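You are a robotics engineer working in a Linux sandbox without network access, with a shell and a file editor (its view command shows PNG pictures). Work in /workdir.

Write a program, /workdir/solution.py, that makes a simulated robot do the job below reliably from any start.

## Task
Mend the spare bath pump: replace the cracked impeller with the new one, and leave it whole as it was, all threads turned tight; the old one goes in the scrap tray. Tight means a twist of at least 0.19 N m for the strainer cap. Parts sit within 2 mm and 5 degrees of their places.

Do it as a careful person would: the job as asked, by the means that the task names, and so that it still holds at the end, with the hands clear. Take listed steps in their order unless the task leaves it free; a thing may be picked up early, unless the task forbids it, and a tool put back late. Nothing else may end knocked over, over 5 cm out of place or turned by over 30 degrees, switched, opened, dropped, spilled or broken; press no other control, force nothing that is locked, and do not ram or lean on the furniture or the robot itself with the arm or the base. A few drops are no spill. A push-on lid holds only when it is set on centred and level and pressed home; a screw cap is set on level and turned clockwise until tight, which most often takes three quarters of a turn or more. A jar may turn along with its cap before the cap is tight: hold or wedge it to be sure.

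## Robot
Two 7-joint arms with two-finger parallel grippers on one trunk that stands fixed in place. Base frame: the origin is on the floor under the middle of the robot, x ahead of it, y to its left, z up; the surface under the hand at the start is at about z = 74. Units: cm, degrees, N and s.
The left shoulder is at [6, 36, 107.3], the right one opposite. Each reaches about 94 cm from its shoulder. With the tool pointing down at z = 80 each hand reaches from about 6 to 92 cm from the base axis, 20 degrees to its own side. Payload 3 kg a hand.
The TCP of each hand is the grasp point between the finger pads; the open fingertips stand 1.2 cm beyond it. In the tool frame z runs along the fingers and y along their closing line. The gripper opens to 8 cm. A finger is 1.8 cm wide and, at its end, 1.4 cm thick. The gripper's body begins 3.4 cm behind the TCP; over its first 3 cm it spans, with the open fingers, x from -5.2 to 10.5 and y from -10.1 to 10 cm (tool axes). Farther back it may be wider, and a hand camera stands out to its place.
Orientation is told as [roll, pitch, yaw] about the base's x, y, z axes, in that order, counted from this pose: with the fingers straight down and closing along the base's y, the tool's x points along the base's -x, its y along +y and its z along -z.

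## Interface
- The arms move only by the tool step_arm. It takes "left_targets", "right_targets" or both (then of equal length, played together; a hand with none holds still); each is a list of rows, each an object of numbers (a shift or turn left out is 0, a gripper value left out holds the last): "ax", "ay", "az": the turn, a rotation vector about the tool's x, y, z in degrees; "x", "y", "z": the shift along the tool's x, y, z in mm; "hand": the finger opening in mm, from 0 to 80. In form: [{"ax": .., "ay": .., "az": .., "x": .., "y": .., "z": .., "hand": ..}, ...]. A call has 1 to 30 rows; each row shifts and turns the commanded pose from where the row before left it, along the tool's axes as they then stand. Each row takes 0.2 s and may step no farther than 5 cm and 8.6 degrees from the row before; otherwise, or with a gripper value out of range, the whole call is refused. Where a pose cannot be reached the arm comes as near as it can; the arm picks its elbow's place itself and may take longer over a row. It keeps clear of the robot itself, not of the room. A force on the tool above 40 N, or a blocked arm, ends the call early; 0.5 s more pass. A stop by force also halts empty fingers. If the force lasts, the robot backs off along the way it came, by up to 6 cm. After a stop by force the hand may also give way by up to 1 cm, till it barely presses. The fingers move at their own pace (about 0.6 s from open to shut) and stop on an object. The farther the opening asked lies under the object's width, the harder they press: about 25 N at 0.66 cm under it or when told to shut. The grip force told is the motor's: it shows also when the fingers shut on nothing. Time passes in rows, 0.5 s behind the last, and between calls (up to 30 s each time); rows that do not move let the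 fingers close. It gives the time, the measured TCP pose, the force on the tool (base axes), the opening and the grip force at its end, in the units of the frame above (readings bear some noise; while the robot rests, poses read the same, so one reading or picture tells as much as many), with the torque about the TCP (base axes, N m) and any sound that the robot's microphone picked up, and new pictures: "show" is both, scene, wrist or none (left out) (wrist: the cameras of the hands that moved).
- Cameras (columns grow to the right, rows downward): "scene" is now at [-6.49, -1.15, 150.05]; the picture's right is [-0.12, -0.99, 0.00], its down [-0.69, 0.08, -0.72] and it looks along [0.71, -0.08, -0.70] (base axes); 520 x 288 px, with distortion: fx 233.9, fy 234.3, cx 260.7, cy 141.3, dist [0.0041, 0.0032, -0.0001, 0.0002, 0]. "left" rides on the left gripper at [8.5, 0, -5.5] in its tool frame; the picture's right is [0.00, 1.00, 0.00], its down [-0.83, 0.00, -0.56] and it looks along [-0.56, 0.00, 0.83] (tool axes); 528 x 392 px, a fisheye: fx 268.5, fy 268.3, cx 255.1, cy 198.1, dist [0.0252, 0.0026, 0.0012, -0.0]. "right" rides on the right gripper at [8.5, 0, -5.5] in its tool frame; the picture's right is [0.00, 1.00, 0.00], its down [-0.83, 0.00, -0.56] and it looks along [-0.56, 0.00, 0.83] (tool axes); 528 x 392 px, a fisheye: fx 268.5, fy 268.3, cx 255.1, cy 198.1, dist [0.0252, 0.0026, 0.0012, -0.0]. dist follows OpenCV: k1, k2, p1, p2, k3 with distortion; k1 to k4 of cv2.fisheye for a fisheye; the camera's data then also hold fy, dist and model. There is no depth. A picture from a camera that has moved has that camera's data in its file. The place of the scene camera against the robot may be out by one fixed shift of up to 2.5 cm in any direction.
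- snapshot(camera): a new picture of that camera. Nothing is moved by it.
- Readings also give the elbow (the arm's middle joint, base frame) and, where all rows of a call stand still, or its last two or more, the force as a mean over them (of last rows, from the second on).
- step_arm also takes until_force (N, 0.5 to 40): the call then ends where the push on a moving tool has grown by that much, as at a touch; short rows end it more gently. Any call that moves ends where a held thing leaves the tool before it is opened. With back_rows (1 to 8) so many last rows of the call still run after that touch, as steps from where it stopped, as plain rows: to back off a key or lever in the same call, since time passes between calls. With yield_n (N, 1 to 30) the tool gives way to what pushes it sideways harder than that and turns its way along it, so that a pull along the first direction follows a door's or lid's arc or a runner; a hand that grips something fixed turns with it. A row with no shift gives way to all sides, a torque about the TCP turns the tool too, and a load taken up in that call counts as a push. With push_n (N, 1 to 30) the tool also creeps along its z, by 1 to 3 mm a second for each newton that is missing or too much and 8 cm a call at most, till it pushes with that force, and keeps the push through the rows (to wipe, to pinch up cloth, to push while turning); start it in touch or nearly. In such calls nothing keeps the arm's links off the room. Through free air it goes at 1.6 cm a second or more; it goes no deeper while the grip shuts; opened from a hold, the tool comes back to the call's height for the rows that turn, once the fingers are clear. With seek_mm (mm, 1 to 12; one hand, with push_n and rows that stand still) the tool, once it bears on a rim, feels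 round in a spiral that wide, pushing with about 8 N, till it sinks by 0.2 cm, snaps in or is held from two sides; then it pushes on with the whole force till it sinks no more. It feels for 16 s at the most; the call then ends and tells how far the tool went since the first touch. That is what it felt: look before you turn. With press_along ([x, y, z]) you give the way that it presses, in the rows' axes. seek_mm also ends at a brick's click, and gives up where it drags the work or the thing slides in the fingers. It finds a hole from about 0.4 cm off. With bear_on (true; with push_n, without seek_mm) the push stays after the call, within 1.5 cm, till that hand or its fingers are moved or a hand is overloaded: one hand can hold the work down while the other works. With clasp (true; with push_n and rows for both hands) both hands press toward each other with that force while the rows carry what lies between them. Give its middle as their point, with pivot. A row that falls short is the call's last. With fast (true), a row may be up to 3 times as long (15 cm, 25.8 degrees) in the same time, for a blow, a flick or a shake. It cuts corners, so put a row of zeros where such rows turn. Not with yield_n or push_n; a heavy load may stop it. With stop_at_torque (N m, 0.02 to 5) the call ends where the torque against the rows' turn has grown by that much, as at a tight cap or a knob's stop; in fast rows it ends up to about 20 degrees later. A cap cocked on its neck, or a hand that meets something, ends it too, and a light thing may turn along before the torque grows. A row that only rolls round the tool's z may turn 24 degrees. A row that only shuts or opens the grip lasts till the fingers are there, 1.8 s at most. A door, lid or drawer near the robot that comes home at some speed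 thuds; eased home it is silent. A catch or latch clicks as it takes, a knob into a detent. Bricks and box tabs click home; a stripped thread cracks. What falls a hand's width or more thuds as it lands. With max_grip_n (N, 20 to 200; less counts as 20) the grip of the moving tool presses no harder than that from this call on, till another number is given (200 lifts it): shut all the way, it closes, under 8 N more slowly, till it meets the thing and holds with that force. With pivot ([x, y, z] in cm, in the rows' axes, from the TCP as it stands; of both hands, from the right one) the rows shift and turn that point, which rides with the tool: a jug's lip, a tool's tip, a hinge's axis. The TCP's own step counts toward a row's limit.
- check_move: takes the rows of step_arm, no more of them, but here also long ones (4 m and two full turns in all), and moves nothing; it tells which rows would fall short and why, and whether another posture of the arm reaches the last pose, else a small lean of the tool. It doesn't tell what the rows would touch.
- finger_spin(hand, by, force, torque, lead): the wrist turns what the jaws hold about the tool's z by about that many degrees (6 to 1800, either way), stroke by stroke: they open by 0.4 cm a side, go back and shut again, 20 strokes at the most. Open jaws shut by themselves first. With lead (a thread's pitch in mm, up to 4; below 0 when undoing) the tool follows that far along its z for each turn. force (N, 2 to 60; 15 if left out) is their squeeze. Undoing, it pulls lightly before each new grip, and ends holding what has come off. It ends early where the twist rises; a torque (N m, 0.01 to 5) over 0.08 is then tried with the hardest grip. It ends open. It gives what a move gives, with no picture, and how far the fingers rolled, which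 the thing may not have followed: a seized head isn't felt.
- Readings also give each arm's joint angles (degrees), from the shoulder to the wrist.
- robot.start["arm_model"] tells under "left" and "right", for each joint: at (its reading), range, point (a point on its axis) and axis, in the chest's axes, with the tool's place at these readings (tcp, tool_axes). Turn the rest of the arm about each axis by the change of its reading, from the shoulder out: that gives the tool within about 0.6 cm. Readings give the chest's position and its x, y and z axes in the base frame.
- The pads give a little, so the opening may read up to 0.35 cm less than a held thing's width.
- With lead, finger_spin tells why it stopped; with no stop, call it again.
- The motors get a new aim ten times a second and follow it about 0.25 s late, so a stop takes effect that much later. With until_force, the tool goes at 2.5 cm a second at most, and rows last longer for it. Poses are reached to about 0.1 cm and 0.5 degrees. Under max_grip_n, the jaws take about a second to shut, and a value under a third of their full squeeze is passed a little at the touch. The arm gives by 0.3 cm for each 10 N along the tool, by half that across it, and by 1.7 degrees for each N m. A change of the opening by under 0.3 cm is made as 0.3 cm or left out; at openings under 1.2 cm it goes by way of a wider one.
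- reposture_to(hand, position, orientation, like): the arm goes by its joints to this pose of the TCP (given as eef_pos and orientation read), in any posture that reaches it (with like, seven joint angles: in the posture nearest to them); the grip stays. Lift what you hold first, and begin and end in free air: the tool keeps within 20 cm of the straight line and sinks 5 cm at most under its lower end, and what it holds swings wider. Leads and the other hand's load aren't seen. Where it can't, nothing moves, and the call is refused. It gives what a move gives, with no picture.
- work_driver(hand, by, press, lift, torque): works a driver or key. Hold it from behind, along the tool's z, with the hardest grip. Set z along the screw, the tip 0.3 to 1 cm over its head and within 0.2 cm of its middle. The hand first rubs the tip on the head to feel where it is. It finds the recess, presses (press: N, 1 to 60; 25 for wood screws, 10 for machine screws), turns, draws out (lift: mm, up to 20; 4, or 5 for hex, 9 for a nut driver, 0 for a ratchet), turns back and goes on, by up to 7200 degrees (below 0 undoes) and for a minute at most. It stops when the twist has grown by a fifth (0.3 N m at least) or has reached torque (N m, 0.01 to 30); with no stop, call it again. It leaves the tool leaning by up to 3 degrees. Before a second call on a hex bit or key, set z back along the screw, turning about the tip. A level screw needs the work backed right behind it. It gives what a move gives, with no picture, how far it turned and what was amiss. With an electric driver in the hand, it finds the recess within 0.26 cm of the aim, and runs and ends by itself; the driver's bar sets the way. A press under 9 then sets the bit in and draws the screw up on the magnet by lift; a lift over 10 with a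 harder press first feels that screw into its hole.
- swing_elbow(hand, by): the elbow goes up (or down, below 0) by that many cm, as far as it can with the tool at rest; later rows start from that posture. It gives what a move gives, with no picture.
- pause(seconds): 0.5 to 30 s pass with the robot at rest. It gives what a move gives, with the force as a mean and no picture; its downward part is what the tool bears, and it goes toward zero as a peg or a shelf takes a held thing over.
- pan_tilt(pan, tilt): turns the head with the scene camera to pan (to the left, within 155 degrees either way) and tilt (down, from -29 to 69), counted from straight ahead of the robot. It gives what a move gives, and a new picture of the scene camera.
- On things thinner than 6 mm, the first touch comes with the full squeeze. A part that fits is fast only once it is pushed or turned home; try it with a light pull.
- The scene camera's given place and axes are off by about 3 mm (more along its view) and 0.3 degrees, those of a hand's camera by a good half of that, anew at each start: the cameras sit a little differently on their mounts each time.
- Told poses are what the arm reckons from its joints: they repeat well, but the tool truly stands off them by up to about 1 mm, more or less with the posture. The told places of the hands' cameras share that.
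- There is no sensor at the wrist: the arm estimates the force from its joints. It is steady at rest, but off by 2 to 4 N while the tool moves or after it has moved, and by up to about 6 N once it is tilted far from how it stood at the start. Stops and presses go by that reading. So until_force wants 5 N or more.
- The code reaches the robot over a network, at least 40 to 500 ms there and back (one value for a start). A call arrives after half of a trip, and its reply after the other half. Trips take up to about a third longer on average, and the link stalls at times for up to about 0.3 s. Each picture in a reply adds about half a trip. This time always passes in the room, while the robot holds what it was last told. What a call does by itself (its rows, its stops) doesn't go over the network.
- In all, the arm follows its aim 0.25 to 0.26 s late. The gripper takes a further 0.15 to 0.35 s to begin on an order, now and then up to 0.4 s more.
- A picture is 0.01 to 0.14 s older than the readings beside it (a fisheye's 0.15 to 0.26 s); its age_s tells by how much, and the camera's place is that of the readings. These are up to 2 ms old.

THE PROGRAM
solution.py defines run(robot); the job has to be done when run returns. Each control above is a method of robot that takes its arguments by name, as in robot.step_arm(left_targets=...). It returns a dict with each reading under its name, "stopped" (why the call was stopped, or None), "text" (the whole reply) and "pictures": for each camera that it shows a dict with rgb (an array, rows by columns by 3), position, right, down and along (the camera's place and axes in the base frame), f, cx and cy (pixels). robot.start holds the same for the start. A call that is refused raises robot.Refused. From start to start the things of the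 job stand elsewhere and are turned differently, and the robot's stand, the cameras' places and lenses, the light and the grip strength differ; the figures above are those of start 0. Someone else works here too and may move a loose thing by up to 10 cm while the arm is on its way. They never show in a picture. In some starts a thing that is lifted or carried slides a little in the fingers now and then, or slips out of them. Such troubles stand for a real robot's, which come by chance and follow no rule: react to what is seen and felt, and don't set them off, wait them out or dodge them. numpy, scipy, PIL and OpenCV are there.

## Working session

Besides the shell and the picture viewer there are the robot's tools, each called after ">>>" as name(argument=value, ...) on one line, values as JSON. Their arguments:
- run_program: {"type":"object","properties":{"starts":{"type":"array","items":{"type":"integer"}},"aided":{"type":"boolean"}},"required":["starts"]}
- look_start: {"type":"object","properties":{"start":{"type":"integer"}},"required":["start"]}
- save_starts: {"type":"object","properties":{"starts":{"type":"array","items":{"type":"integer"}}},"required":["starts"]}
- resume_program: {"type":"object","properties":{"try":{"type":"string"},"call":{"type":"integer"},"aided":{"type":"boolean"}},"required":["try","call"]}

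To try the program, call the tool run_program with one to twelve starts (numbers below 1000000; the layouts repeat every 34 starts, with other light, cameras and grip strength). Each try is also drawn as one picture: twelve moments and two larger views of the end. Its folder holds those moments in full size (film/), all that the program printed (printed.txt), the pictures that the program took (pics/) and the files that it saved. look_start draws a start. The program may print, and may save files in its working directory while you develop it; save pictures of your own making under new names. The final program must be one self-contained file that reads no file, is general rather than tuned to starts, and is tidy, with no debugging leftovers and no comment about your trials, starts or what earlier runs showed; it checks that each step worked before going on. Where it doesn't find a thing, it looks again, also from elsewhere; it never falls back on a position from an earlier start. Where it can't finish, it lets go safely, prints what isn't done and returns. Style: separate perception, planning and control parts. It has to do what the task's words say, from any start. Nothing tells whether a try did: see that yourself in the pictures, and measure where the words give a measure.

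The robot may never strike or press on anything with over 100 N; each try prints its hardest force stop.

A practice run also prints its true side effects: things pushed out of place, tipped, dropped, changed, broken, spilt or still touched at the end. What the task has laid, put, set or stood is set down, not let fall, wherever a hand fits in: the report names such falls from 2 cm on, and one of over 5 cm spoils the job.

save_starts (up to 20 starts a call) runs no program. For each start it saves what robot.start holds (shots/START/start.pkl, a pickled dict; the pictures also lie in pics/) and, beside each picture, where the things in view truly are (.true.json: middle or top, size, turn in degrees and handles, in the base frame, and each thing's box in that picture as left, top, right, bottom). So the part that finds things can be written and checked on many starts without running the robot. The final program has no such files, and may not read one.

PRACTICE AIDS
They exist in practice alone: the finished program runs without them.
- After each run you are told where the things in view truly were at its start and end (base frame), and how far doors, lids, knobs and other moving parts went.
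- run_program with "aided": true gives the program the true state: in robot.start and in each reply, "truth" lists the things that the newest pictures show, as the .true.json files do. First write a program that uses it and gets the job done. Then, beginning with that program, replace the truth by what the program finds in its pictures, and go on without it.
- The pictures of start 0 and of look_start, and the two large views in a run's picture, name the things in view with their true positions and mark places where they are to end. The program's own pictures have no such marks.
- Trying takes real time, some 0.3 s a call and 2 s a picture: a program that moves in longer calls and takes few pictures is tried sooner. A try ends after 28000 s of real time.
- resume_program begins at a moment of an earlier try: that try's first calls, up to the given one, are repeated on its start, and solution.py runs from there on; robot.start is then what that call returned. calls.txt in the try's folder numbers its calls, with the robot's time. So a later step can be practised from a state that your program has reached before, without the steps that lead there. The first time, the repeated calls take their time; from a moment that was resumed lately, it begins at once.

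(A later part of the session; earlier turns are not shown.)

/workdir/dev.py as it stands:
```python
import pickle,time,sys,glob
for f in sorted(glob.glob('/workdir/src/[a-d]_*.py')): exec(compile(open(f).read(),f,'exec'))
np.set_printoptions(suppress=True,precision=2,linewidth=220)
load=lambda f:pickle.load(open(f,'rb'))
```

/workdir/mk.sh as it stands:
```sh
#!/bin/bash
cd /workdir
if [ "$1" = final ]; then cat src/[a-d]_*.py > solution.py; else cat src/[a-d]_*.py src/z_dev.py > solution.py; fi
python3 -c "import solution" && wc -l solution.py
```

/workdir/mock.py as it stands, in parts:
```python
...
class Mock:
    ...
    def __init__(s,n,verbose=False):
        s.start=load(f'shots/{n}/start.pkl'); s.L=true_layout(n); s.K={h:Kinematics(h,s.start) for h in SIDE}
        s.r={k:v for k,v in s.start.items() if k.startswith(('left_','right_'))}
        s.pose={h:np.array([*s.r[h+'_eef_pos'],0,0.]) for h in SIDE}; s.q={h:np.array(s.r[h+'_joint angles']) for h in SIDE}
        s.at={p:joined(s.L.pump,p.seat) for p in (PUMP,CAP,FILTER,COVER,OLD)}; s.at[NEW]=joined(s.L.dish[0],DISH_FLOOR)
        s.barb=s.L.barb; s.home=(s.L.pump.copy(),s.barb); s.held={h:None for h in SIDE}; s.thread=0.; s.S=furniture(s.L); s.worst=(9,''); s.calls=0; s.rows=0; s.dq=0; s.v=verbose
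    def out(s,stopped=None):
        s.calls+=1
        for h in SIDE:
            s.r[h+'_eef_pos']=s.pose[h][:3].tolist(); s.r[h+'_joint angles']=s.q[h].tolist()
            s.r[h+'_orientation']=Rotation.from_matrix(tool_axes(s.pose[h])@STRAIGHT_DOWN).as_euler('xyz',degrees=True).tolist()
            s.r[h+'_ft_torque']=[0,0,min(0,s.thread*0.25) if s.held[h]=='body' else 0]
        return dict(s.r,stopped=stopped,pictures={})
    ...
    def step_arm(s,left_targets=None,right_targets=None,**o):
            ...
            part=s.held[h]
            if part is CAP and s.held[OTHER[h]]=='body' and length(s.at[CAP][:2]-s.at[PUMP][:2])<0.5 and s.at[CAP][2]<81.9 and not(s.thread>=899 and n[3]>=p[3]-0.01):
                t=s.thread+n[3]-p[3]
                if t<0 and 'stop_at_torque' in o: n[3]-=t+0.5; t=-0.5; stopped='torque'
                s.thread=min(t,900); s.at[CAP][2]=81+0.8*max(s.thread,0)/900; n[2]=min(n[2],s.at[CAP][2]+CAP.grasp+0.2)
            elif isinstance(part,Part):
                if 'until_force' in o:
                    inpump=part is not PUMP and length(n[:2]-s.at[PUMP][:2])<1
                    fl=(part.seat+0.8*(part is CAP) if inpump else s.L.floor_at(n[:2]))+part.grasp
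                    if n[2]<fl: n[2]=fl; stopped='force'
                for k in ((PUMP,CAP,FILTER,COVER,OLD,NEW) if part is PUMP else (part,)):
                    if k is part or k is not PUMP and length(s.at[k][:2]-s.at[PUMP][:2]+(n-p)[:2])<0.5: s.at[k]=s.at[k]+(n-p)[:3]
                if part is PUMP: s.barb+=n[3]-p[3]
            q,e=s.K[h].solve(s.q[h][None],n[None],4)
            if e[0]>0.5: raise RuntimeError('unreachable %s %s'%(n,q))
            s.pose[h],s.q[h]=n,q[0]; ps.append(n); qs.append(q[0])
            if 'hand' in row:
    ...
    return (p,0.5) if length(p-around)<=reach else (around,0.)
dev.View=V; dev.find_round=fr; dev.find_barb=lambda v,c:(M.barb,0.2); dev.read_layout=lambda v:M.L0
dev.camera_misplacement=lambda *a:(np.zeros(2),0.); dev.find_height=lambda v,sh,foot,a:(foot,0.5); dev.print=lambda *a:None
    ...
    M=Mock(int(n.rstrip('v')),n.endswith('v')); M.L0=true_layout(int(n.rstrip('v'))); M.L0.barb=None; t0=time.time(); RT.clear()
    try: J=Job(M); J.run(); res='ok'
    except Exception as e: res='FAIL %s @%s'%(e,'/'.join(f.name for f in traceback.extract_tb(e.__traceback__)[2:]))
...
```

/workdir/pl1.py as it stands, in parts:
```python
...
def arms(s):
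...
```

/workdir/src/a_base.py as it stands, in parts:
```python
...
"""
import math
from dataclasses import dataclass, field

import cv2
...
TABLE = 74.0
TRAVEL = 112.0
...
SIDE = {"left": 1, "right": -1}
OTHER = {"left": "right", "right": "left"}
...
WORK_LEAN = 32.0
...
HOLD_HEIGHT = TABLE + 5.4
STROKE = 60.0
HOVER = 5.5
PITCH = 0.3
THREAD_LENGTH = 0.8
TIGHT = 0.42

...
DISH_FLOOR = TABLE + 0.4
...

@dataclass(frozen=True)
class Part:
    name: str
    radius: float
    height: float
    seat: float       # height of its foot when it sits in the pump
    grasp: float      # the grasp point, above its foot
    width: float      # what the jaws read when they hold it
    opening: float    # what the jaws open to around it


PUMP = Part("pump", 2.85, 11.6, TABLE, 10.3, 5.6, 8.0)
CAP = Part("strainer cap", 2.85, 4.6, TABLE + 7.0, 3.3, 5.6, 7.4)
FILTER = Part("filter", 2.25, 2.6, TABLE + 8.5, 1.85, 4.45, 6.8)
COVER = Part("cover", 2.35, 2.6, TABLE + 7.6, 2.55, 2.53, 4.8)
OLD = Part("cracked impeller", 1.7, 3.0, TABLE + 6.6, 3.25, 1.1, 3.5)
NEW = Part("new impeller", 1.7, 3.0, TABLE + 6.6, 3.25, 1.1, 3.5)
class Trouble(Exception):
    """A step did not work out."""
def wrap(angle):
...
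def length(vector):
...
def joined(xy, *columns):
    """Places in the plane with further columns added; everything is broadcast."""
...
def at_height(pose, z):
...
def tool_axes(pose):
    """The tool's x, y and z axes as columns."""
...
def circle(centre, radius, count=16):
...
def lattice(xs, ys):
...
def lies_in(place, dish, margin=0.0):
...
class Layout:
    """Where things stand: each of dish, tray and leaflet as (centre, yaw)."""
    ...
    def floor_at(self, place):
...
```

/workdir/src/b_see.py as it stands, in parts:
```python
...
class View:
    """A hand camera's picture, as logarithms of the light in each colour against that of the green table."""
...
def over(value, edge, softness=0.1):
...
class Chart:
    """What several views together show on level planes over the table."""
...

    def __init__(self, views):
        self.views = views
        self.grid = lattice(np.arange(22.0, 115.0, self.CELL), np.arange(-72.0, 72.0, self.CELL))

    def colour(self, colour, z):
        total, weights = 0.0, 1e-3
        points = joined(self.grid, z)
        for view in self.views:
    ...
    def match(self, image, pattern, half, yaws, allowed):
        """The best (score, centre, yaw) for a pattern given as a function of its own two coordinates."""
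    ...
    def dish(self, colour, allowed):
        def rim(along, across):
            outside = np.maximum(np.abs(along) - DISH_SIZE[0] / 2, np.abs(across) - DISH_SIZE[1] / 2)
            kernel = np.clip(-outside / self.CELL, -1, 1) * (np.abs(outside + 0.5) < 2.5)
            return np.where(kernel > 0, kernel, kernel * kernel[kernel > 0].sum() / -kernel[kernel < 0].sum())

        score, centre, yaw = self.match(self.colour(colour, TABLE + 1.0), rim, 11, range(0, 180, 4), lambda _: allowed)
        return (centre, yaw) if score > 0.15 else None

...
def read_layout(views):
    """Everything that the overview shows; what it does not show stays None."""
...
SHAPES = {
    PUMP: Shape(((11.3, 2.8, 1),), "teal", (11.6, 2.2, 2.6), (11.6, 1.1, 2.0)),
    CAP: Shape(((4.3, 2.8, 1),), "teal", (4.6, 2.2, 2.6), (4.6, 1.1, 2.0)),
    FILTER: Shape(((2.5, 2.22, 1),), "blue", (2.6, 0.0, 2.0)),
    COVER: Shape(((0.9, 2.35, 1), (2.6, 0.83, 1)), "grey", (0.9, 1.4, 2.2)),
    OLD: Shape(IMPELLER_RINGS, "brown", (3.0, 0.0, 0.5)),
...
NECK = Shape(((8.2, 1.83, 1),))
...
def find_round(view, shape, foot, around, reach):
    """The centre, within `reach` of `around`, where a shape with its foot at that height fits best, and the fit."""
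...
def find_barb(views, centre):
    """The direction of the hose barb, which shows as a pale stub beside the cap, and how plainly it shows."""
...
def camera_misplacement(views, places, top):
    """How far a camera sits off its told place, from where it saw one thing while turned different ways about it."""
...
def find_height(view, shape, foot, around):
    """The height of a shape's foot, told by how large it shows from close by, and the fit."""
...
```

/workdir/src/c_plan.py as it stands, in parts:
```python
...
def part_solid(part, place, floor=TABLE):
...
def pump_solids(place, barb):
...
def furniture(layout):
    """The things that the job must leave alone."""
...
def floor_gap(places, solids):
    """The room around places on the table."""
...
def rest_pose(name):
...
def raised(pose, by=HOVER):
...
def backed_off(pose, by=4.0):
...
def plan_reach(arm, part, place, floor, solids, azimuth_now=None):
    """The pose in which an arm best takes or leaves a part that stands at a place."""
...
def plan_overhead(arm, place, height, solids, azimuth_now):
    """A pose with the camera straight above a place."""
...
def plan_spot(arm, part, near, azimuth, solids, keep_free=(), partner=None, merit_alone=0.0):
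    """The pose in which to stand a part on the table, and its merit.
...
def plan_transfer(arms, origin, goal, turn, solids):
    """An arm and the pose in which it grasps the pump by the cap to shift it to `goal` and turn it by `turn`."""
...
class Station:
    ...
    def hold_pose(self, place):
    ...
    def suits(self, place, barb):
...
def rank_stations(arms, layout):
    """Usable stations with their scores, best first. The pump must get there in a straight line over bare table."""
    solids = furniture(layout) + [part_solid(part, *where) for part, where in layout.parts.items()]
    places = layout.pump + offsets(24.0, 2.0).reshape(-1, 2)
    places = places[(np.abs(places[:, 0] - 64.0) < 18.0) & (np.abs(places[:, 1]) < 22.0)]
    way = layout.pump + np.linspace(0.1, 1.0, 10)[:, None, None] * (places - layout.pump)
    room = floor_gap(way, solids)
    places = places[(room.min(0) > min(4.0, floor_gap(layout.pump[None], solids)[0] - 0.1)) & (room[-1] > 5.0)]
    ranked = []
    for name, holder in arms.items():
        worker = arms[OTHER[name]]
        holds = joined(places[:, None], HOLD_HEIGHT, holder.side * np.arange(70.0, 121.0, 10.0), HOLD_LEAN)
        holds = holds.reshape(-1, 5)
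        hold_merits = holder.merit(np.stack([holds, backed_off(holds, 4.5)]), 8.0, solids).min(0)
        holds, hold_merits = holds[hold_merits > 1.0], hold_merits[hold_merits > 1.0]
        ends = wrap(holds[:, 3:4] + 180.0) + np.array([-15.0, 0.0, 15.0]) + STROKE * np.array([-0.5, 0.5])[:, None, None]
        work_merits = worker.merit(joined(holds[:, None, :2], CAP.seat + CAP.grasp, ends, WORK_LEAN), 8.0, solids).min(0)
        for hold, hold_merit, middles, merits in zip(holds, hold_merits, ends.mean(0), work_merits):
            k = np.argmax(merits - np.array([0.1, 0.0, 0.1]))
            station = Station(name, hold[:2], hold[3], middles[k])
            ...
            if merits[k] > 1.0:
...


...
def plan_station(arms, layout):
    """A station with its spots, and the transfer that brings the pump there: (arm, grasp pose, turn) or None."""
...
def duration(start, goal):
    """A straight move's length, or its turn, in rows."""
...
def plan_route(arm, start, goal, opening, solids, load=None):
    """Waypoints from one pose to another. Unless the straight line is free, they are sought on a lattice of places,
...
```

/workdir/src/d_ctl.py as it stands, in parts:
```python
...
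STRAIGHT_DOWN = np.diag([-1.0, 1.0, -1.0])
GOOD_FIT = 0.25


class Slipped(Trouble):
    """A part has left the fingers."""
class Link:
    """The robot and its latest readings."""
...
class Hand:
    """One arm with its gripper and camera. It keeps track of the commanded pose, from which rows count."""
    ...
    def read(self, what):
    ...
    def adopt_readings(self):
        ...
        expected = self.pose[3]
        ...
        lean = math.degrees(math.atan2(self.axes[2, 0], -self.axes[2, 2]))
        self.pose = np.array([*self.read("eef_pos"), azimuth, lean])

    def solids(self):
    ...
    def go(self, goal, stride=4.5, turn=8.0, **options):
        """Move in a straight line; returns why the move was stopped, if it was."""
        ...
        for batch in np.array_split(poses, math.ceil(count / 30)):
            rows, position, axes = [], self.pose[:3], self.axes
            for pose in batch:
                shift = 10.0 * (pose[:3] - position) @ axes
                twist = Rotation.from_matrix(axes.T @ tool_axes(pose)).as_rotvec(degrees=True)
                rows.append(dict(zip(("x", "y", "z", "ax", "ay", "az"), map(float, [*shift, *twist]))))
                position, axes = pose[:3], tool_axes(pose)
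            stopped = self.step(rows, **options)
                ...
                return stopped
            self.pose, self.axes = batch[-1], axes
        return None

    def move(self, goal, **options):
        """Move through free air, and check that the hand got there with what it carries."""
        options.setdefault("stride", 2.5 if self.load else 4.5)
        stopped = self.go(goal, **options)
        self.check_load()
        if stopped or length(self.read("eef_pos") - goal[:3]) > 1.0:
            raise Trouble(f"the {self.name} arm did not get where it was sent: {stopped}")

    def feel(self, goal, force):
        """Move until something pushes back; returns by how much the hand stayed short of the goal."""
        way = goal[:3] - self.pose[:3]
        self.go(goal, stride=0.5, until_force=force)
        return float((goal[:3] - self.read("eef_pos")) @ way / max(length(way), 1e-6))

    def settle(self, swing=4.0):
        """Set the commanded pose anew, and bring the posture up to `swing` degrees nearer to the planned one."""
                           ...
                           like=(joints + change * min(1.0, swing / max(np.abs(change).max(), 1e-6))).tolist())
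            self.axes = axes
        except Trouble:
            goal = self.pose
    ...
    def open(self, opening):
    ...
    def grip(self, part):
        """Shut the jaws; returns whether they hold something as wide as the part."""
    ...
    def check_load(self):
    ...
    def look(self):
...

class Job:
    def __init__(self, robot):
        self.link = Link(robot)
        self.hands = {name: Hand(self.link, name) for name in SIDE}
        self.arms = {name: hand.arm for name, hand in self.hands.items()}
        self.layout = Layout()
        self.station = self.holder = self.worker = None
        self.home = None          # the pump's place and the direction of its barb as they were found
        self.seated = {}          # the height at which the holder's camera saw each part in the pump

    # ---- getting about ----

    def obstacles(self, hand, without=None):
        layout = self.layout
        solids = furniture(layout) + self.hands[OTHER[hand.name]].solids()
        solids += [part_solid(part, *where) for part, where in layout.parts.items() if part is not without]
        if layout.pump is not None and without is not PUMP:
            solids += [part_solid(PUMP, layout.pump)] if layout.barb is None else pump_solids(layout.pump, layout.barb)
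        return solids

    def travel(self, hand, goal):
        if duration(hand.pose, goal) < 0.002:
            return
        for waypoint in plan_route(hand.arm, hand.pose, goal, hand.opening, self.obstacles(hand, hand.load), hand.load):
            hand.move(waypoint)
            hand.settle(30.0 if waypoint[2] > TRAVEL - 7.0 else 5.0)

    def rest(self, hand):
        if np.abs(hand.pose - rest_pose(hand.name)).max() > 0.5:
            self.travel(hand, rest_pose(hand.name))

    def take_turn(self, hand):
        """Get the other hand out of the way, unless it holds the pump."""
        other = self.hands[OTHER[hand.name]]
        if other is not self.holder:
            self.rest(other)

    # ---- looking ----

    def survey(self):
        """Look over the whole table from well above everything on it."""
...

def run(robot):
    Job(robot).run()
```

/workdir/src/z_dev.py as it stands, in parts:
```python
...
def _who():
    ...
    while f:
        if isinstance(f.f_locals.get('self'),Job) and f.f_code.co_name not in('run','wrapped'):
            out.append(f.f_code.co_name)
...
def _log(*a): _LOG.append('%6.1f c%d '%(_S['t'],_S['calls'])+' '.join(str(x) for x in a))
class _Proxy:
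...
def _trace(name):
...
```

```bash
cd /workdir; cp -r src src_v1; python3 - <<'E'
import re
def sub(path,pairs):
    s=open(path).read()
    for a,b in pairs:
        assert s.count(a)==1,(path,a,s.count(a))
        s=s.replace(a,b)
    open(path,'w').write(s)
sub('src/a_base.py',[
('CAP = Part("strainer cap", 2.85, 4.6, TABLE + 7.0,','CAP = Part("strainer cap", 2.85, 4.6, TABLE + 7.8,'),
("seat: float       # height of its foot when it sits in the pump","seat: float       # height of its foot when it lies in the pump; for the cap, on top of the thread"),
("HOVER = 5.5\n","HOVER = 5.5\nCARRY = 3.0\n"),
("TIGHT = 0.42","TIGHT = 0.4"),
])
sub('src/b_see.py',[
('''    def __init__(self, views):
        self.views = views
        self.grid = lattice(np.arange(22.0, 115.0, self.CELL), np.arange(-72.0, 72.0, self.CELL))

    def colour(self, colour, z):
        total, weights = 0.0, 1e-3
''','''    def __init__(self, views, low=(22.0, -72.0), high=(115.0, 72.0)):
        self.views = views
        self.grid = lattice(*(np.arange(a, b, self.CELL) for a, b in zip(low, high)))

    def colour(self, colour, z, unseen=0.0):
        total, weights = 1e-3 * unseen, 1e-3
'''),
('''        score, centre, yaw = self.match(self.colour(colour, TABLE + 1.0), rim, 11, range(0, 180, 4), lambda _: allowed)
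''','''        image = self.colour(colour, TABLE + 1.0, 0.4)
        score, centre, yaw = self.match(image, rim, 11, range(0, 180, 4), lambda _: allowed)
'''),
('''@dataclass(frozen=True)
class Shape:''','''def find_dish(view, colour, around):
    chart = Chart([view], around - 24.0, around + 24.0)
    return chart.dish(colour, length(chart.grid - around) < 12.0)


@dataclass(frozen=True)
class Shape:'''),
])
sub('src/c_plan.py',[
("CAP.seat + CAP.grasp, ends","TABLE + PUMP.grasp, ends"),
])
s=open('src/d_ctl.py').read()
s=s.replace('''        self.pose = np.array([*self.read("eef_pos"), azimuth, lean])
''','''        self.position = self.read("eef_pos")
        self.pose = np.array([*self.position, azimuth, lean])
''')
s=s.replace('''            rows, position, axes = [], self.pose[:3], self.axes
            for pose in batch:
                shift = 10.0 * (pose[:3] - position) @ axes
''','''            rows, position, axes = [], self.position, self.axes
            for pose in batch:
                shift = np.round(10.0 * (pose[:3] - position) @ axes, 1)    # rows count in tenths of a millimetre
''')
s=s.replace("position, axes = pose[:3], tool_axes(pose)","position, axes = position + axes @ shift / 10.0, tool_axes(pose)")
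s=s.replace("self.pose, self.axes = batch[-1], axes","self.pose, self.position, self.axes = batch[-1], position, axes")
s=s.replace('''        stopped = self.go(goal, **options)
        self.check_load()
''','''        stopped = self.go(goal, **options)
        if not stopped and length(self.read("eef_pos") - goal[:3]) > 0.5:
            self.settle(0.0)
        self.check_load()
''')
s=s.replace("            self.axes = axes\n","            self.position, self.axes = self.pose[:3], axes\n")
s=s.replace('''    def feel(self, goal, force):''','''    def feel(self, goal, force, stride=0.5):''').replace("self.go(goal, stride=0.5, until_force=force)","self.go(goal, stride=stride, until_force=force)")
a=s.index("class Job:")
s=s[:a]+'''class Job:
    def __init__(self, robot):
        self.link = Link(robot)
        self.hands = {name: Hand(self.link, name) for name in SIDE}
        self.arms = {name: hand.arm for name, hand in self.hands.items()}
        self.layout = Layout()
        self.station = self.holder = self.worker = None
        self.home = None          # the pump's place and the direction of its barb as they were found
        self.stack = [OLD, COVER, FILTER, PUMP]    # what is in the pump; PUMP stands for the cap when screwed home
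        self.seated = {}          # the height at which the holder's camera saw each of those before it was moved
        self.stood = {}           # the hand's azimuth when it set a part down

    # ---- getting about ----

    def obstacles(self, hand, without=None):
        layout = self.layout
        solids = furniture(layout) + self.hands[OTHER[hand.name]].solids()
        solids += [part_solid(part, *where) for part, where in layout.parts.items() if part is not without]
        if layout.pump is not None and without is not PUMP:
            solids += [part_solid(PUMP, layout.pump)] if layout.barb is None else pump_solids(layout.pump, layout.barb)
        return solids

    def travel(self, hand, goal):
        if duration(hand.pose, goal) < 0.002:
            return
        for waypoint in plan_route(hand.arm, hand.pose, goal, hand.opening, self.obstacles(hand, hand.load), hand.load):
            hand.move(waypoint)
            hand.settle(30.0 if waypoint[2] > TRAVEL - 7.0 else 5.0)

    def rest(self, hand):
        if np.abs(hand.pose - rest_pose(hand.name)).max() > 0.5:
            self.travel(hand, rest_pose(hand.name))

    def take_turn(self, hand):
        """Get the other hand out of the way, unless it holds the pump."""
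        other = self.hands[OTHER[hand.name]]
        if other is not self.holder:
            self.rest(other)

    def free_hands(self):
        return [hand for hand in self.hands.values() if hand is not self.holder]

    # ---- looking ----

    def survey(self):
        """Look over the whole table from well above everything on it."""
        for hand in self.hands.values():
            hand.move(at_height(hand.pose, max(hand.pose[2], TRAVEL)))
        for hand in self.hands.values():
            hand.move(rest_pose(hand.name))
        views = []
        for outlooks in (((63, 33, 109, 20), (63, 11, 109, 20), (70, 20, 110, 0)),
                         ((52, 25, 110, 20), (55, 3, 112, 10), (66, 38, 110, 0), (68, 5, 110, 0))):
            for hand in self.hands.values():
                for x, y, z, lean in outlooks:
                    hand.move(np.array([x, y * hand.arm.side, z, 0.0, lean]))
                    views.append(hand.look())
                hand.move(rest_pose(hand.name))
                hand.settle(30.0)
            layout = read_layout(views)
            if layout.pump is not None and layout.tray and layout.dish and layout.leaflet and layout.parts:
                break
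        if layout.pump is None or not layout.tray or not layout.parts:
            raise Trouble("the pump, the new impeller or the scrap tray is nowhere to be seen")
        self.layout = layout

    def look_down_on(self, place, height):
        """A view from straight above a place, by the free hand that gets there more easily."""
        options = []
        for hand in self.free_hands():
            pose, merit = plan_overhead(hand.arm, place, height, self.obstacles(hand), hand.pose[3])
            if pose is not None:
                options.append((min(merit, 2.0) - 0.01 * length(pose[:3] - hand.pose[:3]), hand, pose))
        if not options:
            raise Trouble("no camera gets above the place to look at")
        _, hand, pose = max(options, key=lambda option: option[0])
        self.take_turn(hand)
        self.travel(hand, pose)
        return hand.look()

    def pump_top(self):
        """The shape by which the pump is known from above in its present state, and the foot of that shape."""
        if not self.stack or self.stack[-1] in (OLD, NEW):
            return NECK, TABLE
        return SHAPES[self.stack[-1]], self.stack[-1].seat

    def find_pump(self):
        """Measure the place of the pump and the direction of its barb."""
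        layout = self.layout
        for attempt in range(5):
            view = self.look_down_on(layout.pump, 104.0 + 2.0 * attempt)
            place, fit = find_round(view, *self.pump_top(), layout.pump, 12.0)
            if fit < GOOD_FIT:
                continue
            moved, layout.pump = length(place - view.eye[:2]), place
            barb, plainness = find_barb([view], place)
            if moved < 2.5 and plainness > 0.06:
                layout.barb = barb
                return
        raise Trouble("the pump is not to be made out")

    def calibrate(self, hand):
        """Find how the camera sits on the hand, by looking at the pump's cap from both ends of a stroke."""
        for _ in range(3):
            views, places = [], []
            for turn in (STROKE / 2, 0.0, -STROKE / 2):
                self.travel(hand, raised(self.pump_pose(PUMP, turn)))
                views.append(hand.look())
                place, fit = find_round(views[-1], SHAPES[PUMP], TABLE, self.layout.pump, 1.5)
                if fit < GOOD_FIT:
                    return
                places.append(place)
            correction, misfit = camera_misplacement(views, places, TABLE + PUMP.height)
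            if misfit < 0.06 and length(correction) < 0.7:
                hand.misplacement, hand.calibrated = hand.misplacement + correction, True
                return

    def spot(self, view, part, reach):
        """Whether a view shows a loose part standing within `reach` of its last place. Notes where it is."""
        last, floor = self.layout.parts[part]
        place, fit = find_round(view, SHAPES[part], floor, last, reach)
        if fit > LEAST_FIT:
            self.layout.parts[part] = (place, self.layout.floor_at(place))
        return fit > LEAST_FIT

    def search(self, part):
        """Look for a loose part around its last place, from higher up and from all sides."""
        last = self.layout.parts[part][0]
        for shift, height in (((0, 0), 100.0), ((0, 0), 110.0), *((s, 108.0) for s in circle((0, 0), 12.0, 6))):
            try:
                view = self.look_down_on(last + shift, height)
            except Trouble:
                continue
            if self.spot(view, part, 22.0):
                return
        raise Trouble(f"the {part.name} is not to be found standing on the table")

    # ---- handling loose parts ----

    def reach(self, hand, part, place, floor):
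        return plan_reach(hand.arm, part, place, floor, self.obstacles(hand, part), self.stood.get(part, hand.pose[3]))[0]

    def take(self, hand, part):
        """Pick up a loose part, looking for it right up to the grasp. Returns False if it is out of reach."""
        for _ in range(8):
            self.take_turn(hand)
            pose = self.reach(hand, part, *self.layout.parts[part])
            if pose is None:
                return False
            hand.open(part.opening)
            self.travel(hand, raised(pose))
            view = hand.look()
            if not (self.spot(view, part, 1.5) or self.spot(view, part, 11.0)):
                self.search(part)
                continue
            place, floor = self.layout.parts[part]
            if length(place - pose[:2]) < 1.2 and self.grasp(hand, part, joined(place, floor + part.grasp, *pose[3:])):
                del self.layout.parts[part]
                self.lift(hand, part, CARRY)
                return True
        raise Trouble(f"the {part.name} could not be picked up")

    def grasp(self, hand, part, pose):
        """Go down on a part and shut the jaws on it. If that fails the hand goes back up, open."""
        hand.move(raised(pose))
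        if hand.feel(pose, 8.0) < 0.25:
            place, fit = find_round(hand.look(), SHAPES[part], pose[2] - part.grasp, pose[:2], 1.5)
            if fit > 0.4 * GOOD_FIT and length(place - pose[:2]) < 0.7 and hand.grip(part):
                return True
        hand.open(part.opening)
        hand.move(raised(hand.pose))
        return False

    def lift(self, hand, part, by):
        hand.load = part
        hand.move(raised(hand.pose, by), stride=1.0)

    def lower(self, hand, pose):
        """Lower what the hand carries until the surface under it takes it over."""
        for force in (5.0, 8.0):
            if hand.feel(raised(pose, -0.5), force, 0.3) < 0.9:
                break
        hand.check_load()

    def stand(self, hand, part, pose):
        """Set the carried part down, draw the hand back, and see that the part stands."""
        self.travel(hand, raised(pose, CARRY))
        self.lower(hand, pose)
        hand.open(part.opening)
        self.layout.parts[part], self.stood[part] = (pose[:2], pose[2] - part.grasp), pose[3]
        hand.move(raised(pose))
        if not self.spot(hand.look(), part, 3.0):
            self.search(part)

    def put_aside(self, hand, part):
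        """Stand the carried part on its planned spot, or on another one if that is not free."""
        solids = self.obstacles(hand, part)
        pose = self.station.spots.get(part) if hand is self.worker else None
        if pose is None or hand.arm.merit(pose[None], part.opening, solids)[0] < 0.5 or \\
                floor_gap(pose[None, :2], solids)[0] < part.radius + 1.5:
            pose, _ = plan_spot(hand.arm, part, hand.pose[:2], hand.pose[3], solids)
        if pose is None:
            raise Trouble(f"there is no free spot for the {part.name}")
        self.stand(hand, part, pose)

    def put_in_tray(self, hand):
        """Stand the carried old impeller in the scrap tray if the hand reaches it, else aside."""
        for _ in range(3):
            expected = self.layout.tray[0]
            pose = self.reach(hand, OLD, expected, DISH_FLOOR)
            if pose is None:
                break
            self.travel(hand, raised(pose, CARRY))
            tray = find_dish(hand.look(), "red", expected)
            self.layout.tray = tray or self.layout.tray
            if tray and lies_in(expected, tray, OLD.radius + 1.2):
                self.stand(hand, OLD, pose)
                self.scrapped = lies_in(self.layout.parts[OLD][0], tray, 1.0)
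                return
        self.put_aside(hand, OLD)

    def recover(self, hand, part):
        """After a slip: get the hand clear, and find where the part came to lie."""
        self.stood.pop(part, None)
        last = hand.pose[:2]
        hand.open(part.opening)
        hand.move(raised(hand.pose, 2.0))
        if self.holder and length(last - self.layout.pump) < 15.0 and self.sight(SHAPES[part], part.seat) is not None:
            self.stack.append(part)
        else:
            self.layout.parts[part] = (last, TABLE)
            self.search(part)

    def carrier(self, part, goal):
        """With both arms free: the hand that is to take a loose part, and whether it reaches the goal as well."""
        solids = furniture(self.layout) + pump_solids(self.layout.pump, self.layout.barb)
        here, there = ({name: plan_reach(arm, part, place, self.layout.floor_at(place), solids)[1]
                        for name, arm in self.arms.items()} for place in (self.layout.parts[part][0], goal))
        name = max(SIDE, key=lambda n: min(here[n], there[n]))
        direct = min(here[name], there[name]) > 0.8
        return self.hands[name if direct else max(SIDE, key=here.get)], direct

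    def pass_on(self, hand, part):
        """Stand the carried part where the other hand reaches it."""
        solids = furniture(self.layout) + pump_solids(self.layout.pump, self.layout.barb)
        pose, _ = plan_spot(hand.arm, part, np.array([self.layout.pump[0] - 5.0, 0.0]), hand.pose[3],
                            self.obstacles(hand), partner=(self.arms[OTHER[hand.name]], solids))
        if pose is None:
            raise Trouble(f"there is no way to pass the {part.name} on")
        self.stand(hand, part, pose)

    def bring(self, part, goal):
        """Move a loose part one stage toward a goal. Where no arm reaches both, it changes hands on the table."""
        hand, direct = self.carrier(part, goal)
        try:
            if not self.take(hand, part):
                return
            if not direct:
                self.pass_on(hand, part)
            elif part is OLD:
                self.put_in_tray(hand)
            else:
                pose = self.reach(hand, part, goal, TABLE)
                self.put_aside(hand, part) if pose is None else self.stand(hand, part, pose)
        except Slipped as slip:
            print(slip)
            self.recover(hand, part)

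    def scrap(self):
        for _ in range(6):
            if self.scrapped:
                return
            self.bring(OLD, self.layout.tray[0])
        raise Trouble("the cracked impeller could not be brought into the scrap tray")

    # ---- the pump as a whole ----

    def pump_pose(self, part, turn=0.0):
        return joined(self.layout.pump, part.seat + part.grasp, self.station.work_azimuth + turn, WORK_LEAN)

    def shift_pump(self, hand, pose, goal, turn):
        """Carry the pump by its cap, just over the table, provided that it stands where it is expected."""
        self.take_turn(hand)
        hand.open(PUMP.opening)
        self.travel(hand, raised(pose))
        place, fit = find_round(hand.look(), SHAPES[PUMP], TABLE, pose[:2], 1.5)
        if fit < GOOD_FIT or length(place - pose[:2]) > 1.0 or not self.grasp(hand, PUMP, joined(place, *pose[2:])):
            return
        self.home = self.home or (place, self.layout.barb)
        arrival = joined(goal, pose[2], pose[3] + turn, pose[4])
        try:
            self.lift(hand, PUMP, 0.7)
            hand.move(raised(arrival, 0.7), stride=1.0, turn=5.0)
            self.lower(hand, arrival)
        except Slipped as slip:
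            print(slip)
        hand.open(PUMP.opening)
        self.layout.pump, self.layout.barb = hand.pose[:2], self.layout.barb + hand.pose[3] - pose[3]
        hand.move(raised(hand.pose))

    def prepare(self):
        """Stand the pump where it can be held, have the new impeller within the worker's reach, and hold the pump."""
        for _ in range(10):
            self.find_pump()
            if not (self.station and self.station.suits(self.layout.pump, self.layout.barb)):
                self.station, transfer = plan_station(self.arms, self.layout)
                self.worker = self.hands[self.station.worker]
                if transfer:
                    name, pose, turn = transfer
                    self.shift_pump(self.hands[name], pose, self.station.place, turn)
                    continue
            if NEW in self.station.spots:
                self.fetch(NEW, self.station.spots[NEW][:2])
            if self.hold_pump():
                return
        raise Trouble("the pump could not be taken hold of")

    def fetch(self, part, goal):
        for _ in range(6):
            if length(self.layout.parts[part][0] - goal) < 2.0:
                return
            self.bring(part, goal)
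        raise Trouble(f"the {part.name} could not be brought near the pump")

    def pump_in_place(self):
        """Whether the worker's camera shows the pump still where the station wants it."""
        place, fit = find_round(self.worker.look(), *self.pump_top(), self.layout.pump, 1.5)
        if fit < GOOD_FIT or length(place - self.layout.pump) > 0.8:
            return False
        self.layout.pump = place
        return True

    def hold_pump(self):
        """Take the pump's body in the holder's jaws, watched from above by the worker. Returns whether that worked."""
        worker, holder = self.worker, self.hands[self.station.holder]
        self.take_turn(worker)
        worker.open(CAP.opening)
        if not worker.calibrated and PUMP in self.stack:
            self.calibrate(worker)
        self.travel(worker, raised(self.pump_pose(PUMP), 11.0))
        if not self.pump_in_place():
            return False
        holder.open(8.0)
        self.travel(holder, raised(backed_off(self.station.hold_pose(self.layout.pump)), 14.0))
        for back in (4.0, 0.0):
            if not self.pump_in_place() or holder.feel(backed_off(self.station.hold_pose(self.layout.pump), back), 8.0) > 0.4:
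                break
            if back:
                holder.settle()
        else:
            if holder.grip(PUMP):
                self.holder = holder
                return True
        self.withdraw(holder)
        return False

    def withdraw(self, holder):
        holder.open(8.0)
        self.holder = None
        away = max(0.0, 4.3 - length(holder.pose[:2] - self.layout.pump))
        holder.move(backed_off(holder.pose, away), stride=1.0)
        holder.move(at_height(holder.pose, HOLD_HEIGHT + 14.0))

    def release_pump(self):
        self.travel(self.worker, raised(self.pump_pose(PUMP), 11.0))
        self.withdraw(self.holder)

    def return_pump(self):
        for _ in range(5):
            self.find_pump()
            place, turn = self.home[0], wrap(self.home[1] - self.layout.barb)
            if length(place - self.layout.pump) < 1.5 and abs(turn) < 10.0:
                return
            solids = furniture(self.layout) + [part_solid(part, *where) for part, where in self.layout.parts.items()]
            grasp = plan_transfer(self.arms.values(), self.layout.pump, place, turn, solids)
            if grasp is None:
                break
            self.shift_pump(self.hands[grasp[0]], grasp[1], place, turn)
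        raise Trouble("the pump could not be put back")

    # ---- the cap's thread ----

    def sight(self, shape, foot):
        """From above the pump: where a part in it stands, or None."""
        self.travel(self.worker, raised(self.pump_pose(PUMP)))
        place, fit = find_round(self.worker.look(), shape, foot, self.layout.pump, 1.5)
        return place if fit > LEAST_FIT else None

    def gauge(self, part):
        """How far above its seat the holder's camera sees a part, against what it saw before the pump was opened."""
        foot, _ = find_height(self.holder.look(), SHAPES[part], part.seat, self.layout.pump)
        return foot - self.seated.setdefault(OLD if part is NEW else part, foot)

    def grip_cap(self, turn, rise):
        worker = self.worker
        pose = raised(self.pump_pose(PUMP, turn), rise)
        worker.open(CAP.opening)
        if worker.pose[2] > pose[2] + 2.0:
            self.travel(worker, raised(pose))
            gripped = self.grasp(worker, PUMP, pose)
        else:
            worker.move(pose)
            gripped = worker.grip(CAP)
        if not gripped:
            raise Trouble("the fingers did not close on the cap")

    def cap_is_free(self):
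        """Pull lightly on the cap: one that is off its thread comes up with the hand."""
        worker = self.worker
        pose, before = worker.pose, worker.read("eef_pos")[2]
        worker.go(raised(pose, 0.6), stride=0.2)
        if worker.read("eef_pos")[2] - before > 0.45:
            return True
        worker.go(pose, stride=0.2)
        return False

    def unscrew(self):
        """Turn the cap off its thread; it stays in the worker's fingers."""
        place = self.sight(SHAPES[PUMP], TABLE)
        if place is None:
            raise Trouble("the cap is not where the holder should have it")
        self.layout.pump = place
        rise = max(0.0, self.gauge(PUMP))
        for _ in range(30):
            self.grip_cap(-STROKE / 2, rise)
            rise = min(rise + PITCH * STROKE / 360.0, THREAD_LENGTH)
            self.worker.go(raised(self.pump_pose(PUMP, STROKE / 2), rise), turn=6.0)
            if rise > THREAD_LENGTH - 0.12 and self.cap_is_free():
                self.stack[-1] = self.worker.load = CAP
                return
        raise Trouble("the cap does not come off")

    def twist_on(self):
        """Turn the cap on degree by degree, and return the twist that builds up.

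        Each wrist's estimate wanders with side loads, so only what both feel, in opposite senses, counts."""
        hands = (self.worker, self.holder)
        before = np.array([hand.twist() for hand in hands])
        for step in range(1, 8):
            self.worker.go(self.worker.pose - [0, 0, 0, 1.0, 0])
            twist = min((np.array([hand.twist() for hand in hands]) - before) * [1, -1])
            if twist > TIGHT or twist < 0.06 * (step - 2):
                break
        return twist

    def screw_on(self):
        """Turn the cap until it stands firm; returns the twist that it bore, or 0."""
        worker, rise = self.worker, THREAD_LENGTH
        for _ in range(28):
            self.grip_cap(STROKE / 2, rise)
            rise = max(rise - PITCH * STROKE / 360.0, 0.0)
            end = raised(self.pump_pose(PUMP, -STROKE / 2), rise - 0.1)
            while worker.pose[3] > end[3] + 1.0 and worker.go(end, turn=3.0 if rise < 0.2 else 6.0, stop_at_torque=0.35):
                twist = self.twist_on()
                if twist > TIGHT:
                    return twist
        return 0.0

    def close_pump(self):
        """Put the cap on and turn it tight. A cap that ends up too high comes off again for another go."""
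        for _ in range(3):
            self.put_in(CAP)
            twist = self.screw_on()
            self.stack[-1] = PUMP
            self.worker.open(CAP.opening)
            self.worker.move(raised(self.worker.pose))
            if twist and self.gauge(PUMP) < 0.16:
                print(f"the cap is home and bore a twist of {twist:.2f} N m")
                return
            self.unscrew()
            self.take_out(CAP)
        raise Trouble("the cap does not get tight")

    # ---- the parts inside ----

    def grasp_in_pump(self, part):
        worker = self.worker
        worker.open(part.opening)
        place = self.sight(SHAPES[part], part.seat)
        if place is None:
            return False
        above = self.gauge(part)
        pose = raised(self.pump_pose(part), above if above > SEAT_PLAY[part] else 0.0)
        return self.grasp(worker, part, joined(place, *pose[2:]))

    def take_out(self, part):
        worker = self.worker
        for _ in range(6):
            try:
                if worker.load is part or self.grasp_in_pump(part):
                    self.stack.remove(part)
                    self.lift(worker, part, max(part.seat + part.grasp + HOVER - worker.pose[2], 3.0))
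                    if part is OLD and OLD not in self.station.spots:
                        self.put_in_tray(worker)
                    else:
                        self.put_aside(worker, part)
            except Slipped as slip:
                print(slip)
                self.recover(worker, part)
            if part not in self.stack:
                return
        raise Trouble(f"the {part.name} could not be taken out")

    def insert(self, part):
        """Lower the carried part into its seat and let go, trying a little to each side if it catches."""
        worker = self.worker
        seat = self.pump_pose(part, STROKE / 2 * (part is CAP))
        self.travel(worker, raised(seat))
        place, fit = find_round(worker.look(), SHAPES[part], worker.pose[2] - part.grasp, worker.pose[:2], 1.0)
        for nudge in [np.zeros(2), *circle((0, 0), 0.15, 4), *circle((0, 0), 0.3, 6)]:
            goal = joined(seat[:2] + nudge, *seat[2:])
            worker.move(at_height(goal, worker.pose[2]))
            short = worker.feel(raised(goal, -0.2), 12.0) - 0.2
            worker.check_load()
            if short < (0.18 if part is CAP else 0.3):
                worker.open(part.opening)
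                self.stack.append(part)
                return True
            worker.move(raised(worker.pose, 0.8), stride=0.5)
        worker.move(raised(seat))
        return False

    def sits_home(self, part):
        worker = self.worker
        worker.move(at_height(worker.pose, max(worker.pose[2], part.seat + part.grasp + HOVER)))
        place = self.sight(SHAPES[part], part.seat)
        return place is not None and length(place - self.layout.pump) < 0.4 and self.gauge(part) < SEAT_PLAY[part]

    def rescue(self, part):
        """Let go of the pump to bring a part that lies out of the worker's reach near to it."""
        pose, _ = plan_spot(self.worker.arm, part, self.layout.pump, self.station.work_azimuth,
                            self.obstacles(self.worker, part))
        if pose is None:
            raise Trouble(f"there is no free spot for the {part.name}")
        self.release_pump()
        self.fetch(part, pose[:2])
        for _ in range(3):
            if self.hold_pump():
                self.seated.clear()
                return
            self.find_pump()
        raise Trouble("the pump could not be taken hold of again")

    def put_in(self, part):
        worker = self.worker
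        for _ in range(8):
            if part in self.stack:
                if part is CAP or self.sits_home(part):
                    return
                self.take_out(part)
            try:
                if not self.take(worker, part):
                    self.rescue(part)
                elif not self.insert(part):
                    self.put_aside(worker, part)
            except Slipped as slip:
                print(slip)
                self.recover(worker, part)
        raise Trouble(f"the {part.name} does not go into its seat")

    # ---- the job ----

    def take_apart(self):
        self.unscrew()
        for part in (CAP, FILTER, COVER, OLD):
            self.take_out(part)

    def build_up(self):
        place = self.sight(NECK, TABLE)
        if place is not None:
            self.layout.pump = place
        for part in (NEW, COVER, FILTER):
            self.put_in(part)

    def clear_up(self):
        self.release_pump()
        self.scrap()
        if self.home:
            self.return_pump()
        for hand in self.hands.values():
            self.rest(hand)

    def let_go(self):
        """Leave the work safely: what is carried is set down, and the hands open and draw back."""
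        for hand in sorted(self.hands.values(), key=lambda hand: hand is self.holder):
            with suppress(Trouble):
                if hand.load not in (None, PUMP):
                    self.put_aside(hand, hand.load)
            with suppress(Trouble):
                if hand is self.holder:
                    self.withdraw(hand)
                elif hand.load:
                    hand.feel(at_height(hand.pose, TABLE + hand.load.grasp - 0.5), 6.0)
                hand.open(max(hand.opening, min(hand.opening + 2.0, 8.0)))
                hand.feel(raised(hand.pose, min(HOVER, max(0.0, TRAVEL - hand.pose[2]))), 15.0)
                self.rest(hand)

    def steps(self):
        return [("find the things on the table", self.survey),
                ("take hold of the pump", self.prepare),
                ("take the cracked impeller out", self.take_apart),
                ("fit the new impeller, the cover and the filter", self.build_up),
                ("turn the strainer cap tight", self.close_pump),
                ("leave the cracked impeller in the scrap tray and the pump in its place", self.clear_up)]


def run(robot):
    job = Job(robot)
    steps = job.steps()
    try:
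        while steps:
            steps[0][1]()
            steps.pop(0)
    except Trouble as trouble:
        print(f"Stopped, because {trouble}. Not done: {'; '.join(name for name, _ in steps)}.")
        job.let_go()
    else:
        print("The pump is mended.")
'''
s=s.replace("GOOD_FIT = 0.25\n","GOOD_FIT = 0.25\nLEAST_FIT = 0.2\nSEAT_PLAY = {OLD: 0.55, NEW: 0.55, COVER: 0.2, FILTER: 0.2, CAP: 0.2}    # how much too high a seated part may seem\n")
s=s.replace("        self.stood = {} ","        self.scrapped = False\n        self.stood = {} ")
open('src/d_ctl.py','w').write(s)
s=open('src/a_base.py').read().replace("import math\n","import math\nfrom contextlib import suppress\n"); open('src/a_base.py','w').write(s)

s=open('src/z_dev.py').read()
a=s.index("def run(robot):")
s=s[:a]+'''_trace('find_dish')
_run=run; _init=Job.__init__; _letgo=Job.let_go
def _i(self,r): _init(self,r); _S['job']=self
def _l(self): _log(_tb.format_exc()); _letgo(self)
Job.__init__=_i; Job.let_go=_l
def run(robot):
    t0=_time.time()
    try: _run(_Proxy(robot))
    except Exception as e:
        _log(_tb.format_exc()); print('CRASH',type(e).__name__,str(e)[:200])
    print('t=%.0f real=%.0f'%(_S['t'],_time.time()-t0))
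    open('log.txt','w').write('\\n'.join(_LOG)+'\\n')
'''
s=s.replace("not in('run','wrapped')","not in('run','wrapped','take_apart','build_up','clear_up')")
open('src/z_dev.py','w').write(s)

s=open('mock.py').read()
s=s.replace("s.at[NEW]=","s.at[CAP][2]=81.; s.at[NEW]=").replace("part.seat+0.8*(part is CAP) if inpump","part.seat if inpump")
s=s.replace("[0,0,min(0,s.thread*0.25) if s.held[h]=='body' else 0]","[0,0,min(0,s.thread*0.25)*(1 if s.held[h]=='body' else -1)]")
s=s.replace("dev.View=V;","dev.find_dish=lambda v,c,a:M.L.tray; dev.View=V;")
s=s.replace("J=Job(M); J.run(); res='ok'","J=Job(M); [f() for _,f in J.steps()]; res='ok'")
open('mock.py','w').write(s)
E
./mk.sh; export OMP_NUM_THREADS=1; (python3 mock.py 7 22 > /tmp/m1.txt 2>&1 &  python3 mock.py 0 1 > /tmp/m2.txt 2>&1; wait); cat /tmp/m1.txt /tmp/m2.txt
cat > d2.py <<'E'
from dev import *
for s in (0,7,22):
    for f in sorted(glob.glob(f'runs/018_start{s}/v*.pkl')):
        p=load(f); T={t['name']:t for t in p['truth']}
        if 'take:new' in p['who'] or 'grasp:new' in p['who']:
            t=T.get('spares dish')
            if t: t0=time.time(); print(s,f[-8:],p['who'],find_dish(View(p),'white',np.array(t['centre'][:2])+[2,-3]),t['centre'],t['yaw']%180,'%.1f'%(time.time()-t0))
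    L=read_layout([View(load(f'runs/018_start{s}/v{i:03d}.pkl')) for i in range(1,7)]); print(L.dish,L.tray)
E
python3 d2.py
```

```text
1657 solution.py
7 ok gap (0.9, 'close_pump/screw_on/grip_cap:') dq 12 calls 415 rows 1438 cpu 17 route (1.0, 3)/4 home 0.0 0 tray 0.0
22 ok gap (1.2, 'close_pump/screw_on/grip_cap:') dq 15 calls 425 rows 1525 cpu 14 route (0.4, 3)/3 home 0.0 0 tray 0.0
0 ok gap (0.7, 'close_pump/screw_on/grip_cap:') dq 15 calls 407 rows 1438 cpu 17 route (1.0, 3)/3 home 0.0 0 tray 0.2
1 ok gap (0.6, 'take_apart/unscrew/grip_cap/travel:') dq 13 calls 428 rows 1522 cpu 17 route (0.8, 2)/6 home 0.0 0 tray 0.0
0 v029.pkl put_in/take:new_impeller (array([70.3, 15.6]), 100) [71.1, 15.0, 74.8] 93.0 0.1
0 v030.pkl put_in/take/grasp:new_impeller (array([71.9, 14.8]), 12) [71.1, 15.0, 74.8] 93.0 0.1
(array([70.8, 14.8]), 92) (array([ 64. , -40.4]), 84)
7 v029.pkl put_in/take:new_impeller (array([ 73.3, -20.6]), 100) [72.5, -20.0, 74.8] 95.0 0.1
7 v030.pkl put_in/take/grasp:new_impeller (array([ 71.7, -19.8]), 12) [72.5, -20.0, 74.8] 95.0 0.1
(array([ 72.8, -20. ]), 96) (array([65.6, 24. ]), 116)
22 v011.pkl prepare/bring/take:new_impeller (array([79.6, 15.4]), 108) [81.2, 15.2, 74.8] 95.0 0.1
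22 v012.pkl prepare/bring/take/grasp:new_impeller (array([81.2, 15. ]), 20) [81.2, 15.2, 74.8] 95.0 0.1
22 v013.pkl prepare/bring/take:new_impeller (array([82.4, 17. ]), 8) [81.2, 15.2, 74.8] 95.0 0.1
22 v014.pkl prepare/bring/take/grasp:new_impeller (array([81.2, 17. ]), 96) [81.2, 15.2, 74.8] 95.0 0.1
22 v033.pkl put_in/take:new_impeller (array([79.6,  1.8]), 172) [81.2, 15.2, 74.8] 95.0 0.1
22 v034.pkl put_in/take/grasp:new_impeller (array([80.4,  1.8]), 28) [81.2, 15.2, 74.8] 95.0 0.1
(array([81.2, 14.8]), 92) (array([ 80. , -28.4]), 120)
```

```bash
cd /workdir; python3 - <<'E'
s=open('src/d_ctl.py').read()
a=s.index("            tray = find_dish(hand.look()"); b=s.index("    def recover(")
s=s[:a]+'''            tray = find_dish(hand.look(), "red", expected)
            if tray is None:
                self.put_aside(hand, OLD)
                self.layout.tray = find_dish(self.look_down_on(expected, 106.0), "red", expected) or self.layout.tray
                return
            if lies_in(expected, tray, OLD.radius + 1.0):
                self.stand(hand, OLD, pose)
                self.scrapped = lies_in(self.layout.parts[OLD][0], tray, 1.0)
                return
            self.layout.tray = tray
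        self.put_aside(hand, OLD)

'''+s[b:]
open('src/d_ctl.py','w').write(s)
E
./mk.sh; python3 mock.py 13
```

```text
1661 solution.py
13 ok gap (0.6, 'take_apart/unscrew/grip_cap/travel:') dq 20 calls 414 rows 1446 cpu 18 route (2.6, 4)/5 home 0.0 0 tray 0.0
```

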